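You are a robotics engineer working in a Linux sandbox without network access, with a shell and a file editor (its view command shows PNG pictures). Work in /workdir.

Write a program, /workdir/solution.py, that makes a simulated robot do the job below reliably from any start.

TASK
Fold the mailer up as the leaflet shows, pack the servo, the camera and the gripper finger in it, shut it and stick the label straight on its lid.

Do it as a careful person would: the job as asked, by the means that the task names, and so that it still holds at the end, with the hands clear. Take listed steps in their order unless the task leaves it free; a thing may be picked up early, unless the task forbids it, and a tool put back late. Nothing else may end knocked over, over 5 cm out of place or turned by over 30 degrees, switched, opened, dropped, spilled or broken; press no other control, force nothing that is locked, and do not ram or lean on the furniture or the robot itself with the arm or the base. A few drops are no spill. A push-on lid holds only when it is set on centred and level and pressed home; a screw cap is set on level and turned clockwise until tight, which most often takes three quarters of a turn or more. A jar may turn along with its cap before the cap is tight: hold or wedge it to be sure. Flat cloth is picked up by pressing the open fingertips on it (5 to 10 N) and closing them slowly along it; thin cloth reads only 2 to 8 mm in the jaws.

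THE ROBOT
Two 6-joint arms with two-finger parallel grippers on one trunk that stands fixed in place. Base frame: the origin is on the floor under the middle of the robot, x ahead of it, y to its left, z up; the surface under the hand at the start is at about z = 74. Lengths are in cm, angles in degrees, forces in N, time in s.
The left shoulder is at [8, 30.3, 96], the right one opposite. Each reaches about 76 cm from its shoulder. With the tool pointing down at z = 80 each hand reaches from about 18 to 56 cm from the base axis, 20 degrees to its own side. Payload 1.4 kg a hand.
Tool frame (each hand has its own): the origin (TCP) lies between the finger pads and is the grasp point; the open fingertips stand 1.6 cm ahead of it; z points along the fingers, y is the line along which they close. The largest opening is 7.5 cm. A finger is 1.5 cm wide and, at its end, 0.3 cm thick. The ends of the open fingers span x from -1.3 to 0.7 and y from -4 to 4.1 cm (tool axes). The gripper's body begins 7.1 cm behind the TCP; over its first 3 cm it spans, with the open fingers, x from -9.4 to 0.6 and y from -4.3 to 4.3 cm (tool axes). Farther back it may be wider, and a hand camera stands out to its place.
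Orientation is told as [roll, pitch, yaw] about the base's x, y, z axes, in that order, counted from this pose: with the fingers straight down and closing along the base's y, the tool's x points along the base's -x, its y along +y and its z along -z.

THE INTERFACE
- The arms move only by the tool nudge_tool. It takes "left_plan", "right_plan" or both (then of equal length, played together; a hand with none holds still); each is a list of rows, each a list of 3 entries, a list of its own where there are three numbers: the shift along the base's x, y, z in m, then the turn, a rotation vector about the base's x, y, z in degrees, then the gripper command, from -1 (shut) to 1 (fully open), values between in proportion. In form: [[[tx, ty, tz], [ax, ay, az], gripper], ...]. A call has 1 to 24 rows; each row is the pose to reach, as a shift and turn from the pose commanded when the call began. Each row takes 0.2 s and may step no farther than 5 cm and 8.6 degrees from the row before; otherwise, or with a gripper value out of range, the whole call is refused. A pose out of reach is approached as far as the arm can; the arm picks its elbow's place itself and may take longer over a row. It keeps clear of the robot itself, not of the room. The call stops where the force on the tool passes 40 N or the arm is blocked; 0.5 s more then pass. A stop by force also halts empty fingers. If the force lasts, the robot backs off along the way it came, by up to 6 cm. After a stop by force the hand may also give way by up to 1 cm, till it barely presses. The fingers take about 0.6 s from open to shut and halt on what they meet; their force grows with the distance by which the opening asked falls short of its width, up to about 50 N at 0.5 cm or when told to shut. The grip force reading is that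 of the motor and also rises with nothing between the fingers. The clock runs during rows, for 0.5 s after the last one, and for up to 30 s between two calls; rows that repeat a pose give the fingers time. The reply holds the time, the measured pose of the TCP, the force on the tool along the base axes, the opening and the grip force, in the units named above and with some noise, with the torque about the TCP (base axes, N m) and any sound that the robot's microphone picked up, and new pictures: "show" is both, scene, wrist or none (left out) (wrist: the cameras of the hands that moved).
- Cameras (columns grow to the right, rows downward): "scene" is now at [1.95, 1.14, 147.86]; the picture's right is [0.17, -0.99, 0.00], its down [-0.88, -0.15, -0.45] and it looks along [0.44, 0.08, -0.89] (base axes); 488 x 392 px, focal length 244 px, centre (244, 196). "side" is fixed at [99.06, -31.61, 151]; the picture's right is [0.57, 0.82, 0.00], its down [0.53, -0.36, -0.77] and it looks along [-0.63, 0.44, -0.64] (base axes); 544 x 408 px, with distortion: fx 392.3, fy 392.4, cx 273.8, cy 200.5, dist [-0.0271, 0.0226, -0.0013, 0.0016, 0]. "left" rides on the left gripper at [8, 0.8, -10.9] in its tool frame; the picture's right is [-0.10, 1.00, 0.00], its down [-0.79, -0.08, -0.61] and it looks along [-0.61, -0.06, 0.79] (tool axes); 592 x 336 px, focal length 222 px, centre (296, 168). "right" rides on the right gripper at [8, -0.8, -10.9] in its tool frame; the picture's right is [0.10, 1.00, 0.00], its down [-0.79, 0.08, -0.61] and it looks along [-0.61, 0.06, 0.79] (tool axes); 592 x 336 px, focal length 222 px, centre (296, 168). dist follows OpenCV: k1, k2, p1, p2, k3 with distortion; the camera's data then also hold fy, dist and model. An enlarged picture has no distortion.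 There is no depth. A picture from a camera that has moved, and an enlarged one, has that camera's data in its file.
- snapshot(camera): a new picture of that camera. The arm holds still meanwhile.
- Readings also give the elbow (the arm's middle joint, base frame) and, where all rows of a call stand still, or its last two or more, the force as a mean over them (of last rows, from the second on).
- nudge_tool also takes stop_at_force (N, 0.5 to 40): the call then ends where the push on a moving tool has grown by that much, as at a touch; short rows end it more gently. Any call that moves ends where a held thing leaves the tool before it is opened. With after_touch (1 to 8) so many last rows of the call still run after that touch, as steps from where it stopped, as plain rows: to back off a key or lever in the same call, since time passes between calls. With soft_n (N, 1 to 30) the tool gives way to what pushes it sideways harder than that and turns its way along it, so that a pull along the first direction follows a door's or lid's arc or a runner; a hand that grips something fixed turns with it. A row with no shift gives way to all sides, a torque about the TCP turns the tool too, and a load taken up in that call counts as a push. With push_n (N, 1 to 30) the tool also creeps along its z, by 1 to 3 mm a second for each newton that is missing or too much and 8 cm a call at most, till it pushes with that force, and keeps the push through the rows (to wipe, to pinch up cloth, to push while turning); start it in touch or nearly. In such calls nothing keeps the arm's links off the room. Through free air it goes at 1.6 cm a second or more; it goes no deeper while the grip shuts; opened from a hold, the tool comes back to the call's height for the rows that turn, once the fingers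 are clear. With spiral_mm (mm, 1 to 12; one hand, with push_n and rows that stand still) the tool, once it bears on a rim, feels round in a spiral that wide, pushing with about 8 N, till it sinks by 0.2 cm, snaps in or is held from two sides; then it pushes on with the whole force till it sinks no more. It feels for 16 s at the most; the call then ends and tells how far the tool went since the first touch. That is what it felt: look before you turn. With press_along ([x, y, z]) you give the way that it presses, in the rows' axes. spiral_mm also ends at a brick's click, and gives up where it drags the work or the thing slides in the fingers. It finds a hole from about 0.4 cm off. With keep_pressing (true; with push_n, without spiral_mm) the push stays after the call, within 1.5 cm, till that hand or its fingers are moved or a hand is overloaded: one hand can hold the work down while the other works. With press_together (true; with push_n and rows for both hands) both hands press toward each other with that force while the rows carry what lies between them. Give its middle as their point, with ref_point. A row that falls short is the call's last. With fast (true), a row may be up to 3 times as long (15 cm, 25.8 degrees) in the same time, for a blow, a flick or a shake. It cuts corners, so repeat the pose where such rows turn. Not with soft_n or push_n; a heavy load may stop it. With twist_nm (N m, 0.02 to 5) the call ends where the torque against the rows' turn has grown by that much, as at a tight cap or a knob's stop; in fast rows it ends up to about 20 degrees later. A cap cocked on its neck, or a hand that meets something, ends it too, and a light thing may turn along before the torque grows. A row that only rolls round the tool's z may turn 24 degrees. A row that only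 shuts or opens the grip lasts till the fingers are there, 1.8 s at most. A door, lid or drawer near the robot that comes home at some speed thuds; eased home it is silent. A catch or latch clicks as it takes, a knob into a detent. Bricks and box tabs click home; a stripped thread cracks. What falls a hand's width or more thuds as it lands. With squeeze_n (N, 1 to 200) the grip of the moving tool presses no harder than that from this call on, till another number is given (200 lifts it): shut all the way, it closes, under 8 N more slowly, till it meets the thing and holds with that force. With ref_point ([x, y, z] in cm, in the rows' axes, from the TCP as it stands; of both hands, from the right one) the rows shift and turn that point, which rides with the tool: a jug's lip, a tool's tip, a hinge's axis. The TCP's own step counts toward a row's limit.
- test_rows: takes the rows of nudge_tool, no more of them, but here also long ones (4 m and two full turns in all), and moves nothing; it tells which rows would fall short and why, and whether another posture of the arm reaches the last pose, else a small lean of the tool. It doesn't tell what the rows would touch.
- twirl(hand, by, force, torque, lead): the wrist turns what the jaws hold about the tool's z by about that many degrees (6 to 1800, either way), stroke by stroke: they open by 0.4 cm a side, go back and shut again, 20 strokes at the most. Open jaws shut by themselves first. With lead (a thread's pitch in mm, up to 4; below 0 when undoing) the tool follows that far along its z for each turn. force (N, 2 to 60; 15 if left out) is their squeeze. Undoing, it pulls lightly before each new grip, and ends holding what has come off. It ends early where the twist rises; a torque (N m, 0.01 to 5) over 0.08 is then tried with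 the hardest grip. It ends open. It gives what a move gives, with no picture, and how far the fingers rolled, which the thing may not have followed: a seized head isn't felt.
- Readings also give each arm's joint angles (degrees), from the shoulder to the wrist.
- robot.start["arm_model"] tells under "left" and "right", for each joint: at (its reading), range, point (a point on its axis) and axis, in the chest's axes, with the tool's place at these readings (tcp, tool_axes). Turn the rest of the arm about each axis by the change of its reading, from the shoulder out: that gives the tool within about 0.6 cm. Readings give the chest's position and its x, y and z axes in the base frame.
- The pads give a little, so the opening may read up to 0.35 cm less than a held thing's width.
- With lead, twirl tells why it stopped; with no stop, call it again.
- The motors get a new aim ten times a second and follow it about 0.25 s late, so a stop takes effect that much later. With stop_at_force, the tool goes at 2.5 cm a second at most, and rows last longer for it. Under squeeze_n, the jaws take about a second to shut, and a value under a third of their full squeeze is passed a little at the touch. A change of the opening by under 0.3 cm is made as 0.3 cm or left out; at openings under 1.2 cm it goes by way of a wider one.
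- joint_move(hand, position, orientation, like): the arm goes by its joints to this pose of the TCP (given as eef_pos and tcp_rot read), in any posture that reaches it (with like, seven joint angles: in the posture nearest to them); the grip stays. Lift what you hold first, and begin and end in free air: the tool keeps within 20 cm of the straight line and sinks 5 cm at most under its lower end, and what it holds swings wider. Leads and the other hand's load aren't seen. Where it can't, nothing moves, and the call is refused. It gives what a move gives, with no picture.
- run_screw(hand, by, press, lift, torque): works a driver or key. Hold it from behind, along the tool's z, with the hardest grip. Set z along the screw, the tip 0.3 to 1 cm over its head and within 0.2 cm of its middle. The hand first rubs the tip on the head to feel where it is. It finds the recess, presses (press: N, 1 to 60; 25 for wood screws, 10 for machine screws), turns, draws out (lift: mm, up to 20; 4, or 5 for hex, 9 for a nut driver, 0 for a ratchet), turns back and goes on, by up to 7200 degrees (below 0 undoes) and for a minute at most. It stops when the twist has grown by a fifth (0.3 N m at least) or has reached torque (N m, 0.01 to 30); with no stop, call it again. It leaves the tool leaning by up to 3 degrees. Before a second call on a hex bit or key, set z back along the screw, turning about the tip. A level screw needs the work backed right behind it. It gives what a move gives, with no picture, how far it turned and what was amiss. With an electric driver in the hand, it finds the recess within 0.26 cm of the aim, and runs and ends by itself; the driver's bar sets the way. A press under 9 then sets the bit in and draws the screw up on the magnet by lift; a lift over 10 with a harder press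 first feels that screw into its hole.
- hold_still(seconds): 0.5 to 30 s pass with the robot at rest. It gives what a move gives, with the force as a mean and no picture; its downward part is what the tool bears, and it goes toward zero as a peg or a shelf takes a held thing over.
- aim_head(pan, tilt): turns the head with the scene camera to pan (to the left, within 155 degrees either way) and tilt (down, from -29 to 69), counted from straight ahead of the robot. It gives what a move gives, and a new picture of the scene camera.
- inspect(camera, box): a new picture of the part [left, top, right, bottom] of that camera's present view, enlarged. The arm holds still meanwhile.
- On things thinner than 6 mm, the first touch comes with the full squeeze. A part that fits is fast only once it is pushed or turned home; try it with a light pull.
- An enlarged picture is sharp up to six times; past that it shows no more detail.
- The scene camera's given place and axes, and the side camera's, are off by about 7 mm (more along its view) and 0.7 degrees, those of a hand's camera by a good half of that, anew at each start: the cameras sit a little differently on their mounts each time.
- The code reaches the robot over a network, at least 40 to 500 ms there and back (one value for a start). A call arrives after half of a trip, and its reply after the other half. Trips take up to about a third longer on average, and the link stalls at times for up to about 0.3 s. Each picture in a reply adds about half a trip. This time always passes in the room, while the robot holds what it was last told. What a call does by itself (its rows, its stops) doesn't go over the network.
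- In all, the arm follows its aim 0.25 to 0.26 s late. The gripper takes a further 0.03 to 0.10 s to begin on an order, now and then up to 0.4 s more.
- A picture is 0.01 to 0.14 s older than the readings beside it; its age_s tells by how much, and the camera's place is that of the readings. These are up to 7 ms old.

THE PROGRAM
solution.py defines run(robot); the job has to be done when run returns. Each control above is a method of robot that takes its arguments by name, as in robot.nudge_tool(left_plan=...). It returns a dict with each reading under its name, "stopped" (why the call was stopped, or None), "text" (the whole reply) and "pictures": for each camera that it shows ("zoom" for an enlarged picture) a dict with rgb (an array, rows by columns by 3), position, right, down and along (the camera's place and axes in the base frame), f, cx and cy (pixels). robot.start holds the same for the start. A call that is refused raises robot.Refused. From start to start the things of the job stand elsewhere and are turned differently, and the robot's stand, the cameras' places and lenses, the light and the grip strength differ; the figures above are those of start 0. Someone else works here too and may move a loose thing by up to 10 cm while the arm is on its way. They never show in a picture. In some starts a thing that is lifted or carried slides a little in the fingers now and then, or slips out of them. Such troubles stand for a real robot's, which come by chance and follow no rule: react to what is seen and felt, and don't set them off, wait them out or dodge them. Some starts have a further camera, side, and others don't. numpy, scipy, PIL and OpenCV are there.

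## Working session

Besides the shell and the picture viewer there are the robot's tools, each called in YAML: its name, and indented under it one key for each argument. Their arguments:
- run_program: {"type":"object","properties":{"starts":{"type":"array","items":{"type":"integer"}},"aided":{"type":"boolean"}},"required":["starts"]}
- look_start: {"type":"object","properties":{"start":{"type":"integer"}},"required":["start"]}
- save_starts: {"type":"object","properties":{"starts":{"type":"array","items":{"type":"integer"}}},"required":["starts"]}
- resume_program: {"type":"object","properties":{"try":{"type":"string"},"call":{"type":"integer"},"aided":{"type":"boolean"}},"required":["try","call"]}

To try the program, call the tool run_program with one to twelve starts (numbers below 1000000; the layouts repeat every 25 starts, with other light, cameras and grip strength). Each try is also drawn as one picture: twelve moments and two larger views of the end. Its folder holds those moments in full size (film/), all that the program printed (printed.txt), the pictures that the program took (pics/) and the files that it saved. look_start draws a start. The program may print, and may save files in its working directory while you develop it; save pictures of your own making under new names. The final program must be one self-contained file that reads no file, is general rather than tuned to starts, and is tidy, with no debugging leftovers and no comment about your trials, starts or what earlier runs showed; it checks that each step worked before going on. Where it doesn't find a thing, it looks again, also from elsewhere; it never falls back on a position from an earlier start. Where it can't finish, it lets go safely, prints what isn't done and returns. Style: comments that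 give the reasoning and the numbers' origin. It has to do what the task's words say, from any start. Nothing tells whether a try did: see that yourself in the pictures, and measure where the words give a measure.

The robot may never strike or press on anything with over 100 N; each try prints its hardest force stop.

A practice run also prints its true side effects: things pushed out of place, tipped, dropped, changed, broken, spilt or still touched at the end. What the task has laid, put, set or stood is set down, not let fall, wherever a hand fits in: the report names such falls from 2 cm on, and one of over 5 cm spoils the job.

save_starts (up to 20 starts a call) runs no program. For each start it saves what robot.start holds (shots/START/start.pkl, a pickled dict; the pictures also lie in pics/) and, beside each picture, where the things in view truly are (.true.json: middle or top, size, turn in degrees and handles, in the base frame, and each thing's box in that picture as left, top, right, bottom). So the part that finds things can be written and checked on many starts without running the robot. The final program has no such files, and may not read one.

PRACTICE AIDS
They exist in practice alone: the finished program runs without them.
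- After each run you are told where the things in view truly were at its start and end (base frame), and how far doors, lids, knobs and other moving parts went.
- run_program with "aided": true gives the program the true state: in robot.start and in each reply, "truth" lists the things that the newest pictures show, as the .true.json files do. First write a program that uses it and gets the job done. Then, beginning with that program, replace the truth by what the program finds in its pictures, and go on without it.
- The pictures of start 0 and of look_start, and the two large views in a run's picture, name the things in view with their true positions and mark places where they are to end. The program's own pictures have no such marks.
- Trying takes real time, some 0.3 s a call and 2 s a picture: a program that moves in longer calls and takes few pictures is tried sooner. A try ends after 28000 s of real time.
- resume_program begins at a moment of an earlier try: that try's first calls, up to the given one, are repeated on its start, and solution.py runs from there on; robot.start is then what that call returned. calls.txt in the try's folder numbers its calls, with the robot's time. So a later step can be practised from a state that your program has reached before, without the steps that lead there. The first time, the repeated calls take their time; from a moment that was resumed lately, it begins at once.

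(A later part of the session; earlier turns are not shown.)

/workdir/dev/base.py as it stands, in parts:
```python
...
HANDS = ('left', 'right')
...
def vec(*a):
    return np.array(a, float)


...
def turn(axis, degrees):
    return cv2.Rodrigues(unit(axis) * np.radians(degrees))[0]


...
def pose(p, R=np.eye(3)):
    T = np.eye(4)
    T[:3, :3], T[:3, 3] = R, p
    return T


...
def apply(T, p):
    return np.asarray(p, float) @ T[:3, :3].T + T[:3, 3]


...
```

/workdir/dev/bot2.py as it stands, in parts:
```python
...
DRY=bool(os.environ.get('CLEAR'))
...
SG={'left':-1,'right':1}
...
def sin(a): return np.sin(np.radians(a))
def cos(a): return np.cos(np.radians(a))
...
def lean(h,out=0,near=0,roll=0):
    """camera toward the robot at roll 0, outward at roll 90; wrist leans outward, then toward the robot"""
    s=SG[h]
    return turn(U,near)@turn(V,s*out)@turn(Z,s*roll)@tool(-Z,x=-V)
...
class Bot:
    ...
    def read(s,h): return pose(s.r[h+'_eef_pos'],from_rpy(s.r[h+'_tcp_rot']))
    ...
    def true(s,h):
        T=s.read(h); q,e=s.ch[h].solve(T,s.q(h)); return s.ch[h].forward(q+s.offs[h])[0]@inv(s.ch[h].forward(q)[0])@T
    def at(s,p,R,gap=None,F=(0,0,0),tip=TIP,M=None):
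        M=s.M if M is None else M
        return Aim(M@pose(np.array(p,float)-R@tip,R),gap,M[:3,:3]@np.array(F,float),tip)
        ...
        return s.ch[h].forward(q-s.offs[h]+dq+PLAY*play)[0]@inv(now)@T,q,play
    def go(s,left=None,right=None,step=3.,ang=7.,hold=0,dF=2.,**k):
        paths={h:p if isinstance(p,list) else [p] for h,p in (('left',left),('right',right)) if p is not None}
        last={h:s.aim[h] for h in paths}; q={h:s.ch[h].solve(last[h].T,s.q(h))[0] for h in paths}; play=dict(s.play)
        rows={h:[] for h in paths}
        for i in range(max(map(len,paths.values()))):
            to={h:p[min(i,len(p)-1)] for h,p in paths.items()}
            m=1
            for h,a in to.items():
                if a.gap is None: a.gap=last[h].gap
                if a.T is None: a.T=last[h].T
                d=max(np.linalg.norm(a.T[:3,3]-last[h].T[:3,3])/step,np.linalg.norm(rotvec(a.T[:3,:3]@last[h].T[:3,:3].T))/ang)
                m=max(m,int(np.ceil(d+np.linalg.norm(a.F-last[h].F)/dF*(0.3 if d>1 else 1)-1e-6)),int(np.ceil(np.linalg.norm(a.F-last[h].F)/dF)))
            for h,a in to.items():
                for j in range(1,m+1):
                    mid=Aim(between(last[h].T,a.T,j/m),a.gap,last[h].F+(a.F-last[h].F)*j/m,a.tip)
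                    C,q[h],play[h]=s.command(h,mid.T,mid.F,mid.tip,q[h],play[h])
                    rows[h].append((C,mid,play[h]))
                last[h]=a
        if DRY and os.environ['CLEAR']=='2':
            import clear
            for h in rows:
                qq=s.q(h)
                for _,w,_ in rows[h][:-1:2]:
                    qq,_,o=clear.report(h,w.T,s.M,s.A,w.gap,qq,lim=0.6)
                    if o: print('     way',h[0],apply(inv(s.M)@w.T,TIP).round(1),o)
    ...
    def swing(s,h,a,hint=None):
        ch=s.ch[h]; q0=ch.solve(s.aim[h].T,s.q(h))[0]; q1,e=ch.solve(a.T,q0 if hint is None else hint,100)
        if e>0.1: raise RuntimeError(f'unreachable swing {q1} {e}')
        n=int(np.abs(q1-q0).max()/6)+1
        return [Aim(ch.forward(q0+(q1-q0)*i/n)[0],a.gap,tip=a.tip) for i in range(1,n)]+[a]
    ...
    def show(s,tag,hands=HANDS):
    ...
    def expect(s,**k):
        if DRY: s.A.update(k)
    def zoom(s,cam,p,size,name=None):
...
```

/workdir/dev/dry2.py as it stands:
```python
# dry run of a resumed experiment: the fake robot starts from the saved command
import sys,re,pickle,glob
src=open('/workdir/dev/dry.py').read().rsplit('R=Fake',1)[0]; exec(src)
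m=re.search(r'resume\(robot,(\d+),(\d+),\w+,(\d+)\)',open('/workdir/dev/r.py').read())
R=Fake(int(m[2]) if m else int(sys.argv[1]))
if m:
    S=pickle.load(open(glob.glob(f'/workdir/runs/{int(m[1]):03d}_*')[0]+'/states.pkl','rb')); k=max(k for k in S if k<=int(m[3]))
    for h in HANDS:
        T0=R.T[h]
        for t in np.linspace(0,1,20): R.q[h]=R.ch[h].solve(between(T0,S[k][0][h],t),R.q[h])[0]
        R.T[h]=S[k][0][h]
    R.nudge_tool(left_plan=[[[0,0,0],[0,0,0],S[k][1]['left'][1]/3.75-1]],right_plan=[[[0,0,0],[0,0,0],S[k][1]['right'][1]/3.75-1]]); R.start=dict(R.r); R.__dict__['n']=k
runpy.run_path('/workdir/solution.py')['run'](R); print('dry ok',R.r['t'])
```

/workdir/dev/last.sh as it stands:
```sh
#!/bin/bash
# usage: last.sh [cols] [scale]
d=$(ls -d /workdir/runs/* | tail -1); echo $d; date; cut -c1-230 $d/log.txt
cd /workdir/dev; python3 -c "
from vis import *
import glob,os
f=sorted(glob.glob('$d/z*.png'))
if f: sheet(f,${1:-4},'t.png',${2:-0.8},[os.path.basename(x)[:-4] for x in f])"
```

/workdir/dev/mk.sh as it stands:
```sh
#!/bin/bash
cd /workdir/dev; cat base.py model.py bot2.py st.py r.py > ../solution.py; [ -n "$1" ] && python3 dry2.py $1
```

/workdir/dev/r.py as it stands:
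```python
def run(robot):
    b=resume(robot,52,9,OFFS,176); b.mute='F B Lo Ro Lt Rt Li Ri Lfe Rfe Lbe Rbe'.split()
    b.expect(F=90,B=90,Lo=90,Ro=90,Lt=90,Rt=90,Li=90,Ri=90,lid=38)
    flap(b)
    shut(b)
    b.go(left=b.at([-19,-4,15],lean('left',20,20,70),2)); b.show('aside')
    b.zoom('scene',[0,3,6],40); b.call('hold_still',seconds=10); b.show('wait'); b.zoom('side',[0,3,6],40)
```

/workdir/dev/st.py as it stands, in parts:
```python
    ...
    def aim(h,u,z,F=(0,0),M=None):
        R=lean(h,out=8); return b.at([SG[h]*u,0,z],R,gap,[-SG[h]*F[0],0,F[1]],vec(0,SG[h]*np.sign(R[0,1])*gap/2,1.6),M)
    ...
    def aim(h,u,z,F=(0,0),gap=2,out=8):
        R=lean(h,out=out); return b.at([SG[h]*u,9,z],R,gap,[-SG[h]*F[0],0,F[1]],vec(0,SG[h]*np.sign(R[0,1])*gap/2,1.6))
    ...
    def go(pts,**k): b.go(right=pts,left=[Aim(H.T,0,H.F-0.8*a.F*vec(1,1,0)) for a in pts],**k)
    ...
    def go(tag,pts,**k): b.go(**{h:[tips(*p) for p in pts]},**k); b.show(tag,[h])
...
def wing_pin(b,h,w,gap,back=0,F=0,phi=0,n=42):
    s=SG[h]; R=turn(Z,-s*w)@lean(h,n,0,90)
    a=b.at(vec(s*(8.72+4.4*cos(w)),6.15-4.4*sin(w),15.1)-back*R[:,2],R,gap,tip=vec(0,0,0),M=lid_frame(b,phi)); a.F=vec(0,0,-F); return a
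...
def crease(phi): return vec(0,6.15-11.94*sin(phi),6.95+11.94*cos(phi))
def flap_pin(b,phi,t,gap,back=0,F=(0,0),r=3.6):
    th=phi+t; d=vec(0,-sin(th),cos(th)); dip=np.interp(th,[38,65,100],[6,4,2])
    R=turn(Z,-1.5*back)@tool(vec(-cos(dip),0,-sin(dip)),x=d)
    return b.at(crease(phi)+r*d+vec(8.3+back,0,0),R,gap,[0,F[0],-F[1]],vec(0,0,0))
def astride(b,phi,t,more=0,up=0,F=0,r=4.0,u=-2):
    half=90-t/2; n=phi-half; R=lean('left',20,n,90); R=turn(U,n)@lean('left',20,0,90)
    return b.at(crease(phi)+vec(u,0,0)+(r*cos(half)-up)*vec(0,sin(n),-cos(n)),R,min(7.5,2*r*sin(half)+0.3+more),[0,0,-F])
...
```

```bash
cd /workdir/dev && python3 - <<'EOF'
s=open('st.py').read()
i=s.index('def astride(')
s=s[:i]+'''def astride(b,phi,t,more=0,up=0,F=(0,0),r=4.0,u=2):
    half=90-t/2; n=phi-half; R=turn(U,n)@lean('right',20,0,90)
    return b.at(crease(phi)+vec(u,0,0)+(r*cos(half)-up)*vec(0,sin(n),-cos(n)),R,min(7.5,2*r*sin(half)+0.3+more),[0,F[0],-F[1]])
def backstop(b,F=0,off=0,z=4.5,u=1):
    return b.at([u,6.75+off,z],lean('left',45,-10,90),0,[0,-F,0])
def flap(b,phi=38,low=55,top=104):
    h='right'
    b.go(right=wing_pin(b,h,91,0,0,0,phi),left=wing_pin(b,'left',93,0,0,5,phi))
    b.go(right=wing_pin(b,h,90,1.5,0,0,phi),hold=1)
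    b.go(right=wing_pin(b,h,90,1.5,3.3,0,phi,34)); b.show('free')
    b.go(right=b.at([16,-7,15],lean(h,25,50,20),3))
    b.go(right=b.swing(h,flap_pin(b,phi,0,3,6),[10,10,140,-50,12,105])); b.show('beside')
    b.go(right=flap_pin(b,phi,0,3)); b.show('astride')
    b.go(right=flap_pin(b,phi,0,0),hold=2); b.show('pinch')
    b.go(right=flap_pin(b,phi,0,0,0,(0,2)),left=wing_pin(b,'left',91,0,0,0,phi))
    b.go(left=wing_pin(b,'left',90,1.5,0,0,phi),hold=1)
    b.go(left=wing_pin(b,'left',90,1.5,3.3,0,phi,34)); b.show('free')
    b.go(left=[b.at([-16,-7,14],lean('left',25,45,25),0),b.at([-15,7,12],lean('left',35,0,80),0),backstop(b,0,1.5,8,-1.5),backstop(b,0,0.8),backstop(b,1)]); b.show('behind')
    for p,t,f in ((42,22,3),(46,50,3),(48,75,3),(50,top,3),(53,75,1.5),(low,54,0)):
        b.go(right=flap_pin(b,p,t,0,0,(f,2)),left=backstop(b,f),step=1.5,hold=1); b.expect(lid=p,tuck=t); b.show(f'flap{t}')
    b.go(right=flap_pin(b,low,50,2),left=backstop(b,0,0.3),hold=2); b.show('open')
    b.go(right=flap_pin(b,low,50,2,6)); b.show('free')
def shut(b,phi=55):
    h='right'
    b.go(right=b.swing(h,astride(b,phi,52,3,5),[40,27,99,30,83,-51])); b.show('over'); b.zoom('side',[0,3,8],40)
    for ph,t,F in ((phi,55,(0,1)),(phi,70,(0.5,2)),(phi,85,(1,3)),(phi,100,(1,3)),(phi,110,(1,2)),(phi,120,(1,2)),(60,120,(1,3)),(67,118,(1,3))):
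        b.go(right=astride(b,ph,t,F=F),left=backstop(b,F[0]),step=0.7,hold=2); b.expect(lid=ph,tuck=t); b.show(f'tuck{t} {ph}')
    b.zoom('side',[0,3,8],40)
    b.go(right=astride(b,67,118,2.5),left=backstop(b,0,0.5),hold=2); b.show('let')
    b.go(right=astride(b,67,118,2.5,5),hold=1); b.show('up')
    def top(ph,F,off=0,u=2): return b.at(crease(ph)+2*vec(0,sin(ph),-cos(ph))+vec(u,0,0.2+off),lean(h,20,10,90),0,[0,0,-F])
    b.go(right=[top(67,0,4),top(67,0,1)]); b.show('over')
    for ph,F in ((72,4),(80,6),(88,8),(90,14),(90,20)):
        b.go(right=top(ph,F),step=0.7,hold=1); b.expect(lid=ph,tuck=180-ph); b.show(f'shut{ph}')
    b.go(right=[top(90,0),top(90,0,6)],left=backstop(b,0,1.5,9,-5),dF=5); b.show('up')
'''
open('st.py','w').write(s)
s=open('r.py').read()
s=s.replace("b.go(left=b.at([-19,-4,15],lean('left',20,20,70),2)); b.show('aside')","b.go(**{h:b.at([SG[h]*19,-4,17],lean(h,20,20,70),2) for h in HANDS}); b.show('aside')")
open('r.py','w').write(s)
EOF
./mk.sh; CLEAR=2 python3 dry2.py 9 2>&1 | cut -c1-170 | grep -v "\[\] " | tail -70
```

```text
     way l [1.  6.7 4.5] ['fb-B 0.1', 'fb-lid 0.1', 'body-lid 0.4']
     way r [ 6.7 -3.7 18.7] ['fa-tuck 0.2', 'fb-tuck 0.4']
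     way r [ 6.7 -4.4 18. ] ['fa-tuck 0.4']
flap22 l ['fa-B 0.8', 'fb-B 0.1', 'fb-lid 0.1', 'body-lid 0.7'] [ 24.  64.  54.  48.  46. -56.]
flap22 r ['fa-tuck 0.1', 'fb-tuck 0.1'] [  8.  39. 126. -48.   9.  88.]
     way l [1.  6.7 4.5] ['fb-B 0.1', 'fb-lid 0.1']
     way l [1.  6.7 4.5] ['fb-B 0.1', 'fb-lid 0.1']
     way r [ 6.7 -5.3 16.8] ['fa-tuck 0.2', 'fb-tuck 0.3']
     way r [ 6.7 -5.6 15.8] ['fa-tuck 0.4']
flap50 l ['fa-B 0.8', 'fb-B 0.1', 'fb-lid 0.1'] [ 24.  64.  54.  48.  46. -56.]
flap50 r ['fa-tuck 0.1', 'fb-tuck 0.1'] [  8.  43. 128. -66.   8.  69.]
     way l [1.  6.7 4.5] ['fb-B 0.1', 'fb-lid 0.1']
     way l [1.  6.7 4.5] ['fb-B 0.1', 'fb-lid 0.1']
     way r [ 6.7 -5.9 14.3] ['fa-tuck 0.2', 'fb-tuck 0.3']
     way r [ 6.7 -5.8 13.4] ['fa-tuck 0.2']
flap75 l ['fa-B 0.8', 'fb-B 0.1', 'fb-lid 0.1'] [ 24.  64.  54.  48.  46. -56.]
flap75 r ['fa-tuck 0.1', 'fb-tuck 0.1', 'fb-Rw 0.7'] [  8.  43. 130. -69.   8.  43.]
     way l [1.  6.7 4.5] ['fb-B 0.1', 'fb-lid 0.1']
     way l [1.  6.7 4.5] ['fb-B 0.1', 'fb-lid 0.1']
     way r [ 6.7 -5.5 12.6] ['fa-tuck 0.2', 'fb-tuck 0.2', 'fb-Rw 0.6']
     way r [ 6.7 -5.  12. ] ['fa-tuck 0.0', 'fb-tuck 0.5', 'fb-Rw 0.4']
flap104 l ['fa-B 0.8', 'fb-B 0.1', 'fb-lid 0.1'] [ 24.  64.  54.  48.  46. -56.]
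flap104 r ['fa-tuck 0.1', 'fa-Rw 0.8', 'fb-lid 0.7', 'fb-tuck 0.1', 'fb-Rw 0.2'] [  8.  43. 131. -71.   9.  13.]
     way l [1.  6.7 4.5] ['fb-B 0.1', 'fb-lid 0.1']
     way l [1.  6.7 4.5] ['fb-B 0.1', 'fb-lid 0.1']
     way r [ 6.7 -5.  11.5] ['fa-tuck 0.2', 'fb-tuck 0.2', 'fb-Rw 0.4']
     way r [ 6.7 -5.8 11.7] ['fb-tuck 0.1']
flap75 l ['fa-B 0.8', 'fb-B 0.1', 'fb-lid 0.1'] [ 24.  64.  54.  48.  46. -56.]
flap75 r ['fa-tuck 0.1', 'fb-tuck 0.1', 'fb-Rw 0.7'] [  8.  44. 131. -72.   9.  39.]
     way l [1.  6.7 4.5] ['fb-B 0.1', 'fb-lid 0.1']
     way r [ 6.7 -6.5 12.1] ['fa-tuck 0.2', 'fb-tuck 0.2']
flap54 l ['fa-B 0.8', 'fb-B 0.1', 'fb-lid 0.1'] [ 24.  64.  54.  48.  46. -56.]
flap54 r ['fa-tuck 0.1', 'fb-tuck 0.1'] [  8.  46. 131. -73.   9.  58.]
     way l [1.  6.9 4.5] ['fb-B 0.2', 'fb-lid 0.2']
open l ['fb-B 0.4', 'fb-lid 0.4'] [ 24.  65.  52.  49.  46. -56.]
open r ['fb-Rw 0.7'] [  8.  46. 131. -73.   9.  62.]
free l ['fb-B 0.4', 'fb-lid 0.4'] [ 24.  65.  52.  49.  46. -56.]
     way r [5.2 3.3 9.3] ['fb-Ro 0.5', 'fb-Rt 0.4']
     way r [3.7 4.2 9.1] ['fb-B 0.3', 'fb-lid 0.3', 'fb-Rbe 0.5', 'fb-Rw 0.3', 'fb-Ro 0.2', 'fb-Rt 0.0', 'fb-Ri 0.2']
NEAR 197 (2.6, 'body', 'fb')
over l ['fb-B 0.4', 'fb-lid 0.4'] [ 24.  65.  52.  49.  46. -56.]
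     way l [1.  7.  4.5] ['fb-B 0.3', 'fb-lid 0.3']
     way l [1.  6.9 4.5] ['fb-B 0.2', 'fb-lid 0.2']
     way l [1.  6.9 4.5] ['fb-B 0.2', 'fb-lid 0.2']
     way l [1.  6.8 4.5] ['fb-B 0.1', 'fb-lid 0.1']
NEAR 199 (2.9, 'body', 'fb')
tuck55 55 l ['fa-B 0.8', 'fb-B 0.1', 'fb-lid 0.1'] [ 24.  64.  54.  48.  46. -56.]
     way l [1.  6.7 4.5] ['fb-B 0.1', 'fb-lid 0.1']
tuck70 55 l ['fa-B 0.8', 'fb-B 0.1', 'fb-lid 0.1'] [ 24.  64.  54.  48.  46. -56.]
     way l [1.  6.7 4.5] ['fb-B 0.1', 'fb-lid 0.1']
tuck85 55 l ['fa-B 0.8', 'fb-B 0.1', 'fb-lid 0.1'] [ 24.  64.  54.  48.  46. -56.]
     way l [1.  6.7 4.5] ['fb-B 0.1', 'fb-lid 0.1']
tuck100 55 l ['fa-B 0.8', 'fb-B 0.1', 'fb-lid 0.1'] [ 24.  64.  54.  48.  46. -56.]
     way l [1.  6.7 4.5] ['fb-B 0.1', 'fb-lid 0.1']
tuck110 55 l ['fa-B 0.8', 'fb-B 0.1', 'fb-lid 0.1'] [ 24.  64.  54.  48.  46. -56.]
tuck120 55 l ['fa-B 0.8', 'fb-B 0.1', 'fb-lid 0.1'] [ 24.  64.  54.  48.  46. -56.]
     way l [1.  6.7 4.5] ['fb-B 0.1', 'fb-lid 0.1']
tuck120 60 l ['fa-B 0.8', 'fb-B 0.1', 'fb-lid 0.1'] [ 24.  64.  54.  48.  46. -56.]
     way l [1.  6.7 4.5] ['fb-B 0.1', 'fb-lid 0.1']
tuck118 67 l ['fa-B 0.8', 'fb-B 0.1', 'fb-lid 0.1'] [ 24.  64.  54.  48.  46. -56.]
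     way l [1.  7.  4.5] ['fb-B 0.3', 'fb-lid 0.3']
let l ['fb-B 0.5', 'fb-lid 0.5'] [ 24.  66.  51.  50.  46. -56.]
up l ['fb-B 0.5', 'fb-lid 0.5'] [ 24.  66.  51.  50.  46. -56.]
over l ['fb-B 0.5', 'fb-lid 0.5'] [ 24.  66.  51.  50.  46. -56.]
shut72 l ['fb-B 0.5', 'fb-lid 0.5'] [ 24.  66.  51.  50.  46. -56.]
shut80 l ['fb-B 0.5', 'fb-lid 0.5'] [ 24.  66.  51.  50.  46. -56.]
shut88 l ['fb-B 0.5', 'fb-lid 0.5'] [ 24.  66.  51.  50.  46. -56.]
shut90 l ['fb-B 0.5', 'fb-lid 0.5'] [ 24.  66.  51.  50.  46. -56.]
shut90 l ['fb-B 0.5', 'fb-lid 0.5'] [ 24.  66.  51.  50.  46. -56.]
dry ok 66.49999999999999
```

```bash
cd /workdir/dev && python3 - <<'EOF'
s=open('st.py').read()
s=s.replace("b.go(right=b.swing(h,astride(b,phi,52,3,5),[40,27,99,30,83,-51]));","b.go(right=b.swing(h,astride(b,phi,52,3,7,u=17),[20,27,99,30,70,-61])); b.go(right=astride(b,phi,52,3,5));")
open('st.py','w').write(s)
EOF
./mk.sh; CLEAR=2 python3 dry2.py 9 2>&1 | cut -c1-170 | grep -A8 "^free" | tail -12
```

```text
flap22 r ['fa-tuck 0.1', 'fb-tuck 0.1'] [  8.  39. 126. -48.   9.  88.]
--
free l ['fb-B 0.4', 'fb-lid 0.4'] [ 24.  65.  52.  49.  46. -56.]
free r [] [ -2.  43. 138. -75.   7.  58.]
over l ['fb-B 0.4', 'fb-lid 0.4'] [ 24.  65.  52.  49.  46. -56.]
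over r [] [ 34.  43.  57.  75.  69. -53.]
     way l [1.  7.  4.5] ['fb-B 0.3', 'fb-lid 0.3']
     way l [1.  6.9 4.5] ['fb-B 0.2', 'fb-lid 0.2']
     way l [1.  6.9 4.5] ['fb-B 0.2', 'fb-lid 0.2']
     way l [1.  6.8 4.5] ['fb-B 0.1', 'fb-lid 0.1']
NEAR 200 (2.9, 'body', 'fb')
tuck55 55 l ['fa-B 0.8', 'fb-B 0.1', 'fb-lid 0.1'] [ 24.  64.  54.  48.  46. -56.]
```

resume_program:
  try: "055_start9"
  call: 176
  aided: true

```text
start 9: the program ran to its end; ended at 390 s after 46 calls; force stops 0; side effects: none; picture: runs/056_start9/film.png
truly, at the start (base frame, cm): mailer middle [41.5, -2.2, 74.1], turned -100.0 degrees; servo middle [28.5, 40.4, 74.9], turned 28.0 degrees; mailer inside top [41.9, -2.3, 74.3], turned -100.0 degrees; camera middle [27.8, 25.1, 74.9], turned 112.0 degrees; gripper finger middle [45.3, 44.8, 74.9], turned 16.0 degrees; label middle [33.0, -38.2, 81.5], turned -105.0 degrees; mailer left front ear middle [34.4, 11.6, 74.1], turned to -0.0 degrees (shut 90.0, open 0.0); label feeder middle [37.1, -39.3, 77.7], turned -105.0 degrees; mailer left inner wall middle [45.2, 18.1, 74.1], turned to 0.0 degrees (shut 90.0, open 0.0); mailer left wall top middle [44.5, 14.5, 74.1], turned to 0.0 degrees (shut 90.0, open 0.0); mailer left outer wall middle [43.9, 10.8, 74.1], turned to 0.0 degrees (shut 90.0, open 0.0); mailer front wall middle [32.1, -0.5, 74.1], turned to 0.0 degrees (shut 90.0, open 0.0); mailer left back ear middle [53.0, 8.2, 74.1], turned to 0.0 degrees (shut 90.0, open 0.0); mailer right inner wall middle [37.8, -22.5, 74.1], turned to 0.0 degrees (shut 90.0, open 0.0); mailer right wall top middle [38.5, -18.9, 74.1], turned to 0.0 degrees (shut 90.0, open 0.0); mailer back wall middle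 [50.9, -3.9, 74.1], turned to -0.0 degrees (shut 90.0, open 0.0)
truly, at the end (base frame, cm): mailer middle [44.3, -0.7, 74.1], turned -79.0 degrees; servo middle [28.5, 40.4, 74.9], turned 28.0 degrees; camera middle [27.8, 25.1, 74.9], turned 112.0 degrees; gripper finger middle [45.3, 44.8, 74.9], turned 16.0 degrees; label middle [33.0, -38.2, 81.5], turned -105.0 degrees; mailer right wall top middle [46.2, -10.0, 81.0], turned to 85.7 degrees (shut 90.0, open 0.0); mailer right lid wing middle [45.5, -9.4, 80.5], turned to 88.7 degrees (shut 90.0, open 0.0); mailer left wall top middle [42.5, 8.7, 81.0], turned to 88.8 degrees (shut 90.0, open 0.0); mailer left lid wing middle [42.1, 7.8, 80.5], turned to 88.7 degrees (shut 90.0, open 0.0); mailer right outer wall middle [46.2, -10.3, 77.6], turned to 89.6 degrees (shut 90.0, open 0.0); mailer right inner wall middle [46.1, -9.6, 77.7], turned to 93.7 degrees (shut 90.0, open 0.0); mailer tuck flap middle [36.3, -2.3, 84.0], turned to 36.0 degrees (shut 90.0, open 0.0); mailer left outer wall middle [42.4, 9.0, 77.6], turned to 89.6 degrees (shut 90.0, open 0.0); mailer left inner wall middle [42.5, 8.3, 77.6], turned to 90.7 degrees (shut 90.0, open 0.0); mailer left back ear middle [45.7, 9.3, 77.4], turned to 89.6 degrees (shut 90.0, open 0.0); mailer right back ear middle [49.4, -9.4, 77.4], turned to 89.6 degrees (shut 90.0, open 0.0)
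truly, parts that move: mailer left front ear turns from 90 (shut) to 0 (open) degrees: -0 at the start, -0 to 89.6 on the way, 89.6 at the end; mailer left inner wall turns from 90 (shut) to 0 (open) degrees: 0 at the start, 0 to 90.7 on the way, 90.7 at the end; mailer left wall top turns from 90 (shut) to 0 (open) degrees: 0 at the start, 0 to 90.3 on the way, 88.8 at the end; mailer left outer wall turns from 90 (shut) to 0 (open) degrees: 0 at the start, 0 to 89.6 on the way, 89.6 at the end; mailer front wall turns from 90 (shut) to 0 (open) degrees: 0 at the start, 0 to 91 on the way, 91 at the end; mailer left back ear turns from 90 (shut) to 0 (open) degrees: 0 at the start, 0 to 89.6 on the way, 89.6 at the end; mailer right inner wall turns from 90 (shut) to 0 (open) degrees: 0 at the start, 0 to 93.7 on the way, 93.7 at the end; mailer right wall top turns from 90 (shut) to 0 (open) degrees: 0 at the start, 0 to 86.5 on the way, 85.7 at the end
```

```bash
cd /workdir/dev && ./last.sh 2 1
```

```text
/workdir/runs/056_start9
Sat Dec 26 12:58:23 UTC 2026
179 free  l[-8.5 -2.6 10.1] e[-0.  -0.3 -0.5] F[-0. -0.  6.] g0.21 r[ 8.8 -5.8 11.3] e[ 0.1 -0.3 -0.4] F[ 0.  1. -1.] g1.51 lid=37.4 Lw=93.4 Rw=87.6 M=[44.0, -0.1, 74.1],-91.0,0
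182 beside  l[-8.5 -2.6 10.1] e[-0.  -0.3 -0.6] F[ 0. -1.  6.] g0.21 r[14.5 -3.6 18.9] e[ 0.2 -0.1 -0.3] F[-0. -1. -0.] g3.01 lid=37.4 Lw=93.2 Rw=87.6 M=[44.1, -0.1, 74.1],-91.0,0
183 astride  l[-8.5 -2.6 10.1] e[-0.  -0.3 -0.6] F[ 0. -0.  6.] g0.21 r[ 8.4 -3.7 19. ] e[ 0.1 -0.3 -0.2] F[ 0. -1.  0.] g3.01 lid=37.4 Lw=93.2 Rw=87.6 M=[44.1, -0.1, 74.1],-91.0,0
184 pinch  l[-8.6 -2.6 10.1] e[-0.1 -0.3 -0.6] F[-1. -1.  5.] g0.21 r[ 8.3 -3.2 19.2] e[0.  0.2 0. ] F[-0.  1.  2.] g0.24 lid=37.5 Lw=91 Rw=87.6 M=[44.4, -0.3, 74.4],-89.0,1
187 free  l[-8.8 -5.5 11.5] e[-0.1 -0.  -0.2] F[ 1.  0. -2.] g1.51 r[ 8.4 -3.2 19.2] e[ 0.1  0.2 -0. ] F[1. 1. 3.] g0.23 lid=37.7 Lw=87.6 Rw=87.7 M=[44.4, -0.4, 74.4],-88.0,1
188 behind  l[0.9 6.8 4.2] e[-0.1  0.  -0.3] F[1. 3. 0.] g0.00 r[ 8.4 -3.4 19.2] e[ 0.1 -0.   0. ] F[0. 1. 2.] g0.22 lid=37.3 Lw=87.5 Rw=87.6 M=[43.9, -0.4, 74.4],-87.0,1
189 flap22  l[0.6 6.1 4. ] e[-0.4 -0.7 -0.5] F[-1.  1.  1.] g0.00 r[ 8.6 -5.3 17.2] e[ 0.3 -0.3 -0.2] F[ 1. -1.  3.] g0.22 lid=42.7 tuck=17 Lw=88.1 Rw=88.1 M=[43.4, -0.2, 74.3],-86.0,1
190 flap50  l[0.5 6.1 4.1] e[-0.5 -0.6 -0.4] F[-1.  2. -0.] g0.00 r[ 8.7 -6.1 14.7] e[ 0.4 -0.1 -0.1] F[ 1. -1.  4.] g0.23 lid=47 tuck=45.5 Lw=88.2 Rw=88.2 M=[43.5, -0.1, 74.3],-85.0,1
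191 flap75  l[0.5 6.2 4.1] e[-0.5 -0.5 -0.4] F[-1.  3.  1.] g0.00 r[ 8.7 -6.4 12.5] e[ 0.4 -0.6 -0.5] F[ 1. -1.  3.] g0.24 lid=54.5 tuck=64.4 Lw=88.4 Rw=88.4 M=[43.6, -0.2, 74.6],-83.0,3
192 flap104  l[0.5 6.2 4.1] e[-0.5 -0.5 -0.4] F[-1.  2.  1.] g0.00 r[ 8.5 -5.3 11.3] e[ 0.2 -0.7 -0.1] F[ 0. -2.  3.] g0.24 lid=57.3 tuck=93.7 Lw=88.4 Rw=88.4 M=[43.6, -0.3, 74.9],-84.0,5
193 flap75  l[0.6 6.2 4.3] e[-0.4 -0.5 -0.2] F[-0. -1. -0.] g0.00 r[ 8.4 -6.8 11.7] e[ 0.1 -0.6 -0.2] F[0. 1. 1.] g0.21 lid=59 tuck=67.3 Lw=88.5 Rw=88.5 M=[43.5, -0.1, 74.8],-84.0,4
194 flap54  l[0.9 6.5 4.4] e[-0.1 -0.2 -0.1] F[-0.  3. -1.] g0.00 r[ 8.4 -7.6 12.3] e[ 0.1 -0.6 -0.3] F[ 1. -0.  2.] g0.21 lid=59.4 tuck=48.2 Lw=88.5 Rw=88.5 M=[43.4, 0.1, 74.6],-84.0,3
195 open  l[0.9 6.8 4.3] e[-0.1 -0.3 -0.2] F[-0. -2. -0.] g0.00 r[ 8.4 -7.7 12.3] e[ 0.1 -0.6 -0.5] F[-1. -1.  0.] g2.02 lid=52.2 tuck=48.1 Lw=88.3 Rw=88.3 M=[43.3, 0.5, 74.2],-85.0,0
196 free  l[1.  6.8 4.3] e[-0.  -0.3 -0.2] F[-0. -4.  1.] g0.00 r[14.3 -7.4 12.6] e[-0.  -0.3 -0.2] F[-1.  0.  1.] g2.01 lid=41.8 tuck=47.2 Lw=88 Rw=88.1 M=[42.8, -0.5, 74.1],-79.0,0
199 over  l[0.9 6.8 4.3] e[-0.1 -0.3 -0.2] F[-1. -2.  1.] g0.00 r[ 2.3 -3.6 16.7] e[ 0.3 -0.5 -0.3] F[ 0. -2. -0.] g7.50 lid=41.8 tuck=47.1 Lw=88 Rw=88.1 M=[42.9, 0.0, 74.1],-78.0,0
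200 pic 1 None lid=41.8 tuck=47.1 Rw=88.1 M=[42.9, 0.0, 74.1],-78.0,0
201 tuck55 55  l[1.  6.6 4.1] e[-0.  -0.2 -0.4] F[ 1.  3. -1.] g0.00 r[ 2.2 -4.4 12.1] e[ 0.2 -0.5  0.2] F[-0.  1.  2.] g7.50 lid=54.7 tuck=54.3 Rw=88.4 M=[43.1, 0.0, 74.1],-79.0,0
202 tuck70 55  l[0.9 6.2 4. ] e[-0.1 -0.5 -0.5] F[ 1. -1. -0.] g0.00 r[ 2.3 -4.3 11.1] e[ 0.3 -0.7 -0.4] F[-0.  2.  1.] g6.91 lid=60.5 tuck=59.8 Rw=88.5 M=[43.3, 0.1, 74.1],-79.0,0
203 tuck85 55  l[1.  6.3 4.3] e[-0.  -0.5 -0.2] F[1. 1. 0.] g0.00 r[ 2.4 -4.2 10.4] e[ 0.4 -0.9 -0.8] F[-1.  0.  1.] g6.21 lid=65.8 tuck=63.3 Rw=88.6 M=[43.6, 0.1, 74.1],-79.0,0
204 tuck100 55  l[1.  6.4 4.3] e[ 0.  -0.4 -0.2] F[1. 2. 0.] g0.00 r[ 2.5 -4.2  9.8] e[ 0.5 -1.4 -1. ] F[-0. -1.  2.] g5.42 lid=69.7 tuck=66.5 Rw=88.7 M=[43.7, 0.0, 74.1],-79.0,0
205 tuck110 55  l[1.1 6.7 4.3] e[ 0.1 -0.1 -0.2] F[-0.  3. -1.] g0.00 r[ 2.7 -4.1  9.7] e[ 0.7 -1.6 -1. ] F[-1. -2.  0.] g4.94 lid=71.3 tuck=68 Rw=88.7 M=[44.0, -0.2, 74.1],-78.0,0
206 tuck120 55  l[1.1 6.9 4.3] e[ 0.1  0.1 -0.2] F[ 1.  3. -1.] g0.00 r[ 2.8 -4.1  9.3] e[ 0.8 -1.9 -1.3] F[-1. -1.  1.] g4.35 lid=73.2 tuck=71.1 Rw=88.8 M=[44.2, -0.2, 74.1],-78.0,0
207 tuck120 60  l[1.1 6.9 4.3] e[ 0.1  0.2 -0.2] F[ 0.  3. -0.] g0.00 r[ 2.8 -4.3  8.2] e[ 0.8 -1.8 -1.7] F[-0. -1.  1.] g4.35 lid=79 tuck=70.6 Rw=88.9 M=[44.3, -0.2, 74.1],-78.0,0
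208 tuck118 67  l[1.1 6.9 4.3] e[ 0.1  0.2 -0.2] F[ 1.  2. -0.] g0.00 r[ 2.8 -4.5  7.3] e[ 0.8 -1.7 -1.5] F[-1. -2.  3.] g4.35 lid=83.8 tuck=69.5 Rw=89 M=[44.3, -0.2, 74.2],-78.0,0
209 pic 2 None lid=83.8 tuck=69.5 Rw=89 M=[44.3, -0.2, 74.2],-78.0,0
210 let  l[1.  7.6 4.4] e[-0.   0.3 -0.1] F[-1. -2.  0.] g0.00 r[ 2.5 -3.9  7.8] e[ 0.5 -1.  -1. ] F[ 0. -1.  0.] g6.95 lid=84.2 tuck=59 Rw=89 M=[44.7, -0.1, 74.1],-79.0,0
211 up  l[1.  7.5 4.4] e[-0.   0.3 -0.1] F[-1. -2.  1.] g0.00 r[ 1.8 -6.1 12.7] e[-0.2 -0.4 -0.2] F[-1.  1. -1.] g6.94 lid=64.6 tuck=47.1 Rw=88.6 M=[44.7, -0.1, 74.1],-79.0,0
212 over  l[1.  7.5 4.4] e[-0.   0.2 -0.1] F[-0. -2.  0.] g0.00 r[ 2.  -3.2 11.8] e[ 0.  -0.2 -0.2] F[ 0. -0.  1.] g0.00 lid=66.3 tuck=47 Rw=88.6 M=[44.6, -0.1, 74.1],-79.0,0
213 shut72  l[0.9 7.5 4.4] e[-0.1  0.2 -0.1] F[-1. -2. -0.] g0.00 r[ 2.5 -4.2  9. ] e[ 0.5 -0.9 -1.2] F[-1.  0.  2.] g0.00 lid=80.3 tuck=47 Lw=88.9 Rw=88.9 M=[44.5, -0.5, 74.1],-79.0,0
214 shut80  l[0.9 7.5 4.4] e[-0.1  0.2 -0.1] F[-1. -2.  0.] g0.00 r[ 2.6 -4.6  7.6] e[ 0.6 -1.  -1.2] F[0. 1. 5.] g0.00 lid=86.9 tuck=39.9 Rw=88.9 M=[44.3, -0.7, 74.1],-79.0,0
215 shut88  l[0.9 7.5 4.4] e[-0.1  0.2 -0.1] F[ 0. -3.  0.] g0.00 r[ 2.6 -4.7  7.5] e[ 0.6 -0.9 -0. ] F[ 1.  0. 14.] g0.00 lid=87.3 tuck=32.2 Rw=88.9 M=[44.3, -0.7, 74.1],-79.0,0
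216 shut90  l[0.9 7.5 4.3] e[-0.1  0.2 -0.2] F[-0. -2.  1.] g0.00 r[ 2.7 -4.7  7.3] e[ 0.7 -0.9  0.1] F[ 2. -1. 18.] g0.00 lid=87.5 tuck=29.3 Rw=88.9 M=[44.3, -0.7, 74.1],-79.0,0
217 shut90  l[0.9 7.5 4.3] e[-0.1  0.2 -0.2] F[-1. -2.  0.] g0.00 r[ 2.9 -5.   6.9] e[ 0.9 -1.2 -0.2] F[ 1. -2. 26.] g0.00 lid=87.7 tuck=25.1 Rw=88.9 M=[44.3, -0.7, 74.1],-79.0,0
218 up  l[-5.4  7.9  8.4] e[-0.4 -0.4 -0.6] F[ 1.  0. -1.] g0.00 r[ 2.3 -4.  13.1] e[ 0.3 -0.2 -0.1] F[-1.  2. -2.] g0.00 lid=69.6 tuck=36 Lw=88.7 Rw=88.7 M=[44.3, -0.7, 74.1],-79.0,0
219 aside  l[-19.1  -4.   16.9] e[-0.1 -0.  -0.1] F[-0.  3.  1.] g2.00 r[19.  -4.4 16.8] e[ 0.  -0.4 -0.2] F[-2.  0.  1.] g2.00 tuck=36 Lw=88.7 Rw=88.7 M=[44.3, -0.7, 74.1],-79.0,0
220 pic 3 None tuck=36 Lw=88.7 Rw=88.7 M=[44.3, -0.7, 74.1],-79.0,0
221 wait  l[-19.2  -4.   16.8] e[-0.2 -0.  -0.2] F[1. 1. 0.] g2.00 r[19.1 -4.4 16.8] e[ 0.1 -0.4 -0.2] F[0. 1. 0.] g2.00 tuck=36 Lw=88.7 Rw=88.7 M=[44.3, -0.7, 74.1],-79.0,0
222 pic 4 None tuck=36 Lw=88.7 Rw=88.7 M=[44.3, -0.7, 74.1],-79.0,0
```

```bash
cd /workdir/dev && python3 - <<'EOF'
s=open('st.py').read()
i=s.index('def astride(')
s=s[:i]+'''def astride(b,phi,t,r=5.0,lift=0,more=0,up=0,F=(0,0),u=1):
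    th=phi+t; C=crease(phi)
    A=C+r*vec(0,-sin(th),cos(th))+(0.14+more)*vec(0,cos(th),sin(th)); B=C+2.6*vec(0,sin(phi),-cos(phi))+(0.14+lift+more)*vec(0,cos(phi),sin(phi))
    d=B-A; gap=min(7.5,np.linalg.norm(d)); n=max(12,np.degrees(np.arctan2(d[2],d[1]))); R=lean('right',12,n,90)
    return b.at(A+vec(u,gap/2*cos(n),gap/2*sin(n))-up*R[:,2],R,gap,[0,F[0],-F[1]])
def backstop(b,F=0,off=0,z=4.5,u=1):
    return b.at([u,6.75+off,z],lean('left',45,-10,90),0,[0,-F,0])
def flap(b,phi=38,top=104):
    h='right'
    b.go(right=wing_pin(b,h,91,0,0,0,phi),left=wing_pin(b,'left',93,0,0,5,phi))
    b.go(right=wing_pin(b,h,90,1.5,0,0,phi),hold=1)
    b.go(right=wing_pin(b,h,90,1.5,3.3,0,phi,34)); b.show('free')
    b.go(right=b.at([16,-7,15],lean(h,25,50,20),3))
    b.go(right=b.swing(h,flap_pin(b,phi,0,3,6),[10,10,140,-50,12,105])); b.show('beside')
    b.go(right=flap_pin(b,phi,0,3)); b.show('astride')
    b.go(right=flap_pin(b,phi,0,0),hold=2); b.show('pinch')
    b.go(right=flap_pin(b,phi,0,0,0,(0,1)),left=wing_pin(b,'left',91,0,0,0,phi))
    b.go(left=wing_pin(b,'left',90,1.5,0,0,phi),hold=1)
    b.go(left=wing_pin(b,'left',90,1.5,3.3,0,phi,34)); b.show('free')
    b.go(left=[b.at([-16,-7,14],lean('left',25,45,25),0),b.at([-15,7,12],lean('left',35,0,80),0),backstop(b,0,1.5,8,-1.5),backstop(b,0,0.8),backstop(b,0,0.1)]); b.show('behind')
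    for p,t,f in ((40,22,2),(42,50,2),(42,75,2),(42,top,2),(40,75,1),(38,52,0)):
        b.go(right=flap_pin(b,p,t,0,0,(f,f/2)),left=backstop(b,f*0.8),step=1.5,hold=1,servo=0.6); b.expect(lid=p,tuck=t); b.show(f'flap{t}')
    b.go(right=flap_pin(b,37,49,2.5),left=backstop(b,0,0.3),hold=2); b.show('open')
    b.go(right=flap_pin(b,37,49,2.5,6)); b.show('free')
def shut(b):
    h='right'
    b.go(right=b.swing(h,astride(b,40,48,lift=2,up=4,u=17),[20,27,99,30,70,-61])); b.go(right=astride(b,40,48,lift=2,up=4)); b.show('over'); b.zoom('side',[0,3,8],40)
    for ph,t,r,lift,F in ((40,50,5,2,(0,0.5)),(42,65,5,1.5,(0.5,1.5)),(44,80,5,0.8,(1.5,2.5)),(46,95,5,0.3,(2.5,2.5)),(48,108,5,0,(2.5,2.5)),(51,118,4.7,0,(2,2.5)),(58,118,4.4,0,(2,3)),(64,116,4,0,(2,3)),(70,112,3.3,0,(2,3))):
        b.go(right=astride(b,ph,t,r,lift,F=F),left=backstop(b,F[0]*0.6),step=0.7,hold=1,servo=0.6); b.expect(lid=ph,tuck=t); b.show(f'tuck{t} {ph}')
    b.zoom('side',[0,3,8],40)
    b.go(right=astride(b,70,112,3.3,more=0.8),left=backstop(b,0,0.5),hold=2); b.show('let')
    b.go(right=astride(b,70,112,3.3,more=0.8,up=4),hold=1); b.show('up')
    def top(ph,F,off=0,u=1): return b.at(crease(ph)+2*vec(0,sin(ph),-cos(ph))+vec(u,0,0.2+off),lean(h,20,10,90),0,[0,0,-F])
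    b.go(right=[top(67,0,4),top(67,0,1)]); b.show('over')
    for ph,F in ((72,2),(80,4),(88,6),(90,12),(90,20)):
        b.go(right=top(ph,F),step=0.7,hold=1); b.expect(lid=ph,tuck=180-ph); b.show(f'shut{ph}')
    b.go(right=[top(90,0),top(90,0,6)],left=backstop(b,0,1.5,9,-5),dF=5); b.show('up')
'''
s=s.replace("dip=np.interp(th,[38,65,100],[6,4,2])","dip=np.interp(th,[38,65,100],[4.5,3,1.5])")
open('st.py','w').write(s)
s=open('bot2.py').read()
s=s.replace("dF=2.,**k):\n","dF=2.,servo=0,**k):\n")
s=s.replace("        rows={h:[] for h in paths}\n","""        rows={h:[] for h in paths}
        if not hasattr(s,'bias'): s.bias={h:np.zeros(3) for h in HANDS}
        for h in paths:
            e=apply(s.true(h),s.aim[h].tip)-apply(s.aim[h].T,s.aim[h].tip)
            s.bias[h]=np.clip(s.bias[h]-servo*e,-1.5,1.5) if servo and not DRY else np.zeros(3)
""")
s=s.replace("rows[h].append((C,mid,play[h]))","rows[h].append((pose(s.bias[h])@C,mid,play[h]))")
open('bot2.py','w').write(s)
s=open('r.py').read()
s=s.replace("lid=38)","lid=38)")
open('r.py','w').write(s)
EOF
./mk.sh; CLEAR=2 python3 dry2.py 9 2>&1 | cut -c1-170 | grep -v "way l\| l \[" | tail -70
```

```text
     way r [ 8.6 -0.8 10.4] ['fa-tuck 0.6', 'fa-Rw 0.1', 'fb-Rw 0.1']
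free r [] [ 50.  18. 150. -51. 136.  20.]
beside r [] [ -2.  35. 132. -43.   8. 108.]
astride r [] [  7.  39. 125. -42.   9. 111.]
pinch r ['fa-tuck 0.2', 'fb-tuck 0.2'] [  7.  39. 125. -42.   9. 111.]
     way r [ 6.7 -3.4 19.1] ['fa-tuck 0.2', 'fb-tuck 0.2']
free r ['fa-tuck 0.2', 'fb-tuck 0.2'] [  7.  39. 125. -42.   9. 111.]
behind r ['fa-tuck 0.2', 'fb-tuck 0.2'] [  7.  39. 125. -42.   9. 111.]
     way r [ 6.7 -3.7 18.7] ['fa-tuck 0.2', 'fb-tuck 0.3']
     way r [ 6.7 -4.4 18. ] ['fa-tuck 0.3']
flap22 r ['fa-tuck 0.1', 'fb-tuck 0.1'] [  8.  41. 126. -54.   8.  96.]
     way r [ 6.7 -4.8 17.3] ['fa-tuck 0.2', 'fb-tuck 0.2']
     way r [ 6.7 -5.1 16.5] ['fa-tuck 0.2']
flap50 r ['fa-tuck 0.1', 'fb-tuck 0.1'] [  8.  43. 127. -67.   8.  75.]
     way r [ 6.7 -5.3 15.3] ['fa-tuck 0.2', 'fb-tuck 0.2']
     way r [ 6.7 -5.1 14.5] ['fa-tuck 0.2', 'fb-tuck 0.5']
flap75 r ['fa-tuck 0.1', 'fb-tuck 0.1', 'fb-Rw 0.7'] [  8.  43. 128. -70.   8.  52.]
     way r [ 6.7 -4.8 13.9] ['fa-tuck 0.1', 'fb-tuck 0.1', 'fb-Rw 0.6']
     way r [ 6.7 -4.3 13.3] ['fa-tuck 0.1', 'fb-tuck 0.4', 'fb-Rw 0.4']
flap104 r ['fa-tuck 0.1', 'fa-Rw 0.8', 'fb-lid 0.7', 'fb-tuck 0.1', 'fb-Rw 0.2'] [  8.  42. 128. -70.   8.  24.]
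     way r [ 6.7 -4.  13.1] ['fa-tuck 0.2', 'fb-tuck 0.2', 'fb-Rw 0.2']
     way r [ 6.7 -4.4 13.8] ['fa-lid 0.6', 'fa-tuck 0.4', 'fb-lid 0.6', 'fb-tuck 0.1', 'fb-Rw 0.4']
flap75 r ['fa-tuck 0.1', 'fb-tuck 0.1', 'fb-Rw 0.7'] [  8.  43. 127. -69.   8.  54.]
     way r [ 6.7 -4.8 15. ] ['fa-tuck 0.2', 'fb-tuck 0.2']
     way r [ 6.7 -4.8 15.9] ['fa-tuck 0.6', 'fb-tuck 0.1']
flap52 r ['fa-tuck 0.1', 'fb-tuck 0.1'] [  8.  43. 126. -64.   8.  76.]
open r ['fb-Rw 0.7'] [  8.  42. 125. -62.   8.  79.]
free r [] [ -2.  39. 133. -64.   7.  77.]
over r [] [ 43.  28.  73.  62.  89. -48.]
NEAR 199 (2.9, 'fore', 'fb')
tuck50 40 r [] [ 43.  31.  77.  54.  89. -48.]
tuck65 42 r [] [ 44.  31.  81.  51.  89. -48.]
tuck80 44 r [] [ 44.  32.  84.  47.  90. -48.]
tuck95 46 r [] [ 47.  27.  98.  31.  98. -47.]
tuck108 48 r [] [ 50.  24. 110.  14. 107. -48.]
     way r [ 1.  -2.7 11.6] ['fb-lid 0.4', 'fb-tuck 0.4']
tuck118 51 r ['fb-lid 0.6', 'fb-tuck 0.6'] [ 53.  23. 119.  -2. 115. -51.]
     way r [ 1.  -2.8 10.9] ['fb-lid 0.4', 'fb-tuck 0.4']
tuck118 58 r ['fb-lid 0.7', 'fb-tuck 0.7'] [ 55.  25. 123. -11. 119. -52.]
     way r [ 1.  -3.3 10.1] ['fb-lid 0.3', 'fb-tuck 0.3']
tuck116 64 r [] [ 56.  26. 125. -14. 120. -52.]
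tuck112 70 r [] [ 55.  26. 123.  -9. 117. -50.]
let r [] [ 54.  25. 121.  -4. 115. -49.]
up r [] [ 57.  17. 124.   2. 117. -46.]
over r [] [ 40.  29.  92.  38.  81. -50.]
shut72 r [] [ 41.  30.  95.  34.  81. -50.]
shut80 r [] [ 41.  31.  97.  31.  81. -49.]
shut88 r [] [ 41.  32.  99.  28.  81. -49.]
shut90 r [] [ 41.  32.  99.  28.  81. -49.]
shut90 r [] [ 41.  32.  99.  28.  81. -49.]
up r [] [ 41.  27.  92.  40.  81. -49.]
aside r [] [ 17.   2. 117.  36.  76. -54.]
wait r [] [ 17.   2. 117.  36.  76. -54.]
dry ok 65.2
```

resume_program:
  try: "055_start9"
  call: 176
  aided: true

```text
start 9: the program ran to its end; ended at 388 s after 46 calls; force stops 0; side effects: none; picture: runs/057_start9/film.png
truly, at the start (base frame, cm): mailer middle [41.5, -2.2, 74.1], turned -100.0 degrees; servo middle [28.5, 40.4, 74.9], turned 28.0 degrees; mailer inside top [41.9, -2.3, 74.3], turned -100.0 degrees; camera middle [27.8, 25.1, 74.9], turned 112.0 degrees; gripper finger middle [45.3, 44.8, 74.9], turned 16.0 degrees; label middle [33.0, -38.2, 81.5], turned -105.0 degrees; mailer left front ear middle [34.4, 11.6, 74.1], turned to -0.0 degrees (shut 90.0, open 0.0); label feeder middle [37.1, -39.3, 77.7], turned -105.0 degrees; mailer left inner wall middle [45.2, 18.1, 74.1], turned to 0.0 degrees (shut 90.0, open 0.0); mailer left wall top middle [44.5, 14.5, 74.1], turned to 0.0 degrees (shut 90.0, open 0.0); mailer left outer wall middle [43.9, 10.8, 74.1], turned to 0.0 degrees (shut 90.0, open 0.0); mailer front wall middle [32.1, -0.5, 74.1], turned to 0.0 degrees (shut 90.0, open 0.0); mailer left back ear middle [53.0, 8.2, 74.1], turned to 0.0 degrees (shut 90.0, open 0.0); mailer right inner wall middle [37.8, -22.5, 74.1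], turned to 0.0 degrees (shut 90.0, open 0.0); mailer right wall top middle [38.5, -18.9, 74.1], turned to 0.0 degrees (shut 90.0, open 0.0); mailer back wall middle [50.9, -3.9, 74.1], turned to -0.0 degrees (shut 90.0, open 0.0)
truly, at the end (base frame, cm): mailer middle [43.5, -2.8, 74.1], turned -92.0 degrees; servo middle [28.5, 40.4, 74.9], turned 28.0 degrees; camera middle [27.8, 25.1, 74.9], turned 112.0 degrees; gripper finger middle [45.3, 44.8, 74.9], turned 16.0 degrees; label middle [33.0, -38.2, 81.5], turned -105.0 degrees; mailer right wall top middle [43.1, -12.3, 81.0], turned to 86.1 degrees (shut 90.0, open 0.0); mailer right lid wing middle [43.2, -11.6, 78.2], turned to 88.5 degrees (shut 90.0, open 0.0); mailer right outer wall middle [43.1, -12.7, 77.6], turned to 89.6 degrees (shut 90.0, open 0.0); mailer right inner wall middle [43.2, -12.0, 77.6], turned to 93.9 degrees (shut 90.0, open 0.0); mailer right back ear middle [46.5, -12.4, 77.4], turned to 89.6 degrees (shut 90.0, open 0.0); mailer left wall top middle [43.8, 6.7, 81.0], turned to 89.6 degrees (shut 90.0, open 0.0); mailer left outer wall middle [43.8, 7.0, 77.6], turned to 89.6 degrees (shut 90.0, open 0.0); mailer lid middle [43.5, -2.8, 80.7], turned to 91.1 degrees (shut 90.0, open 0.0); mailer left lid wing middle [43.9, 6.0, 78.2], turned to 88.3 degrees (shut 90.0, open 0.0); mailer left inner wall middle [43.8, 6.4, 77.6], turned to 90.6 degrees (shut 90.0, open 0.0); mailer left back ear middle [47.1, 6.6, 77.4], turned to 89.6 degrees (shut 90.0, open 0.0)
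truly, parts that move: mailer left front ear turns from 90 (shut) to 0 (open) degrees: -0 at the start, -0 to -0 on the way, -0 at the end; mailer left inner wall turns from 90 (shut) to 0 (open) degrees: 0 at the start, 0 to 90.6 on the way, 90.6 at the end; mailer left wall top turns from 90 (shut) to 0 (open) degrees: 0 at the start, 0 to 90.3 on the way, 89.6 at the end; mailer left outer wall turns from 90 (shut) to 0 (open) degrees: 0 at the start, 0 to 89.6 on the way, 89.6 at the end; mailer front wall turns from 90 (shut) to 0 (open) degrees: 0 at the start, 0 to 89.6 on the way, 89.3 at the end; mailer left back ear turns from 90 (shut) to 0 (open) degrees: 0 at the start, 0 to 89.6 on the way, 89.6 at the end; mailer right inner wall turns from 90 (shut) to 0 (open) degrees: 0 at the start, 0 to 93.9 on the way, 93.9 at the end; mailer right wall top turns from 90 (shut) to 0 (open) degrees: 0 at the start, 0 to 86.5 on the way, 86.1 at the end
```

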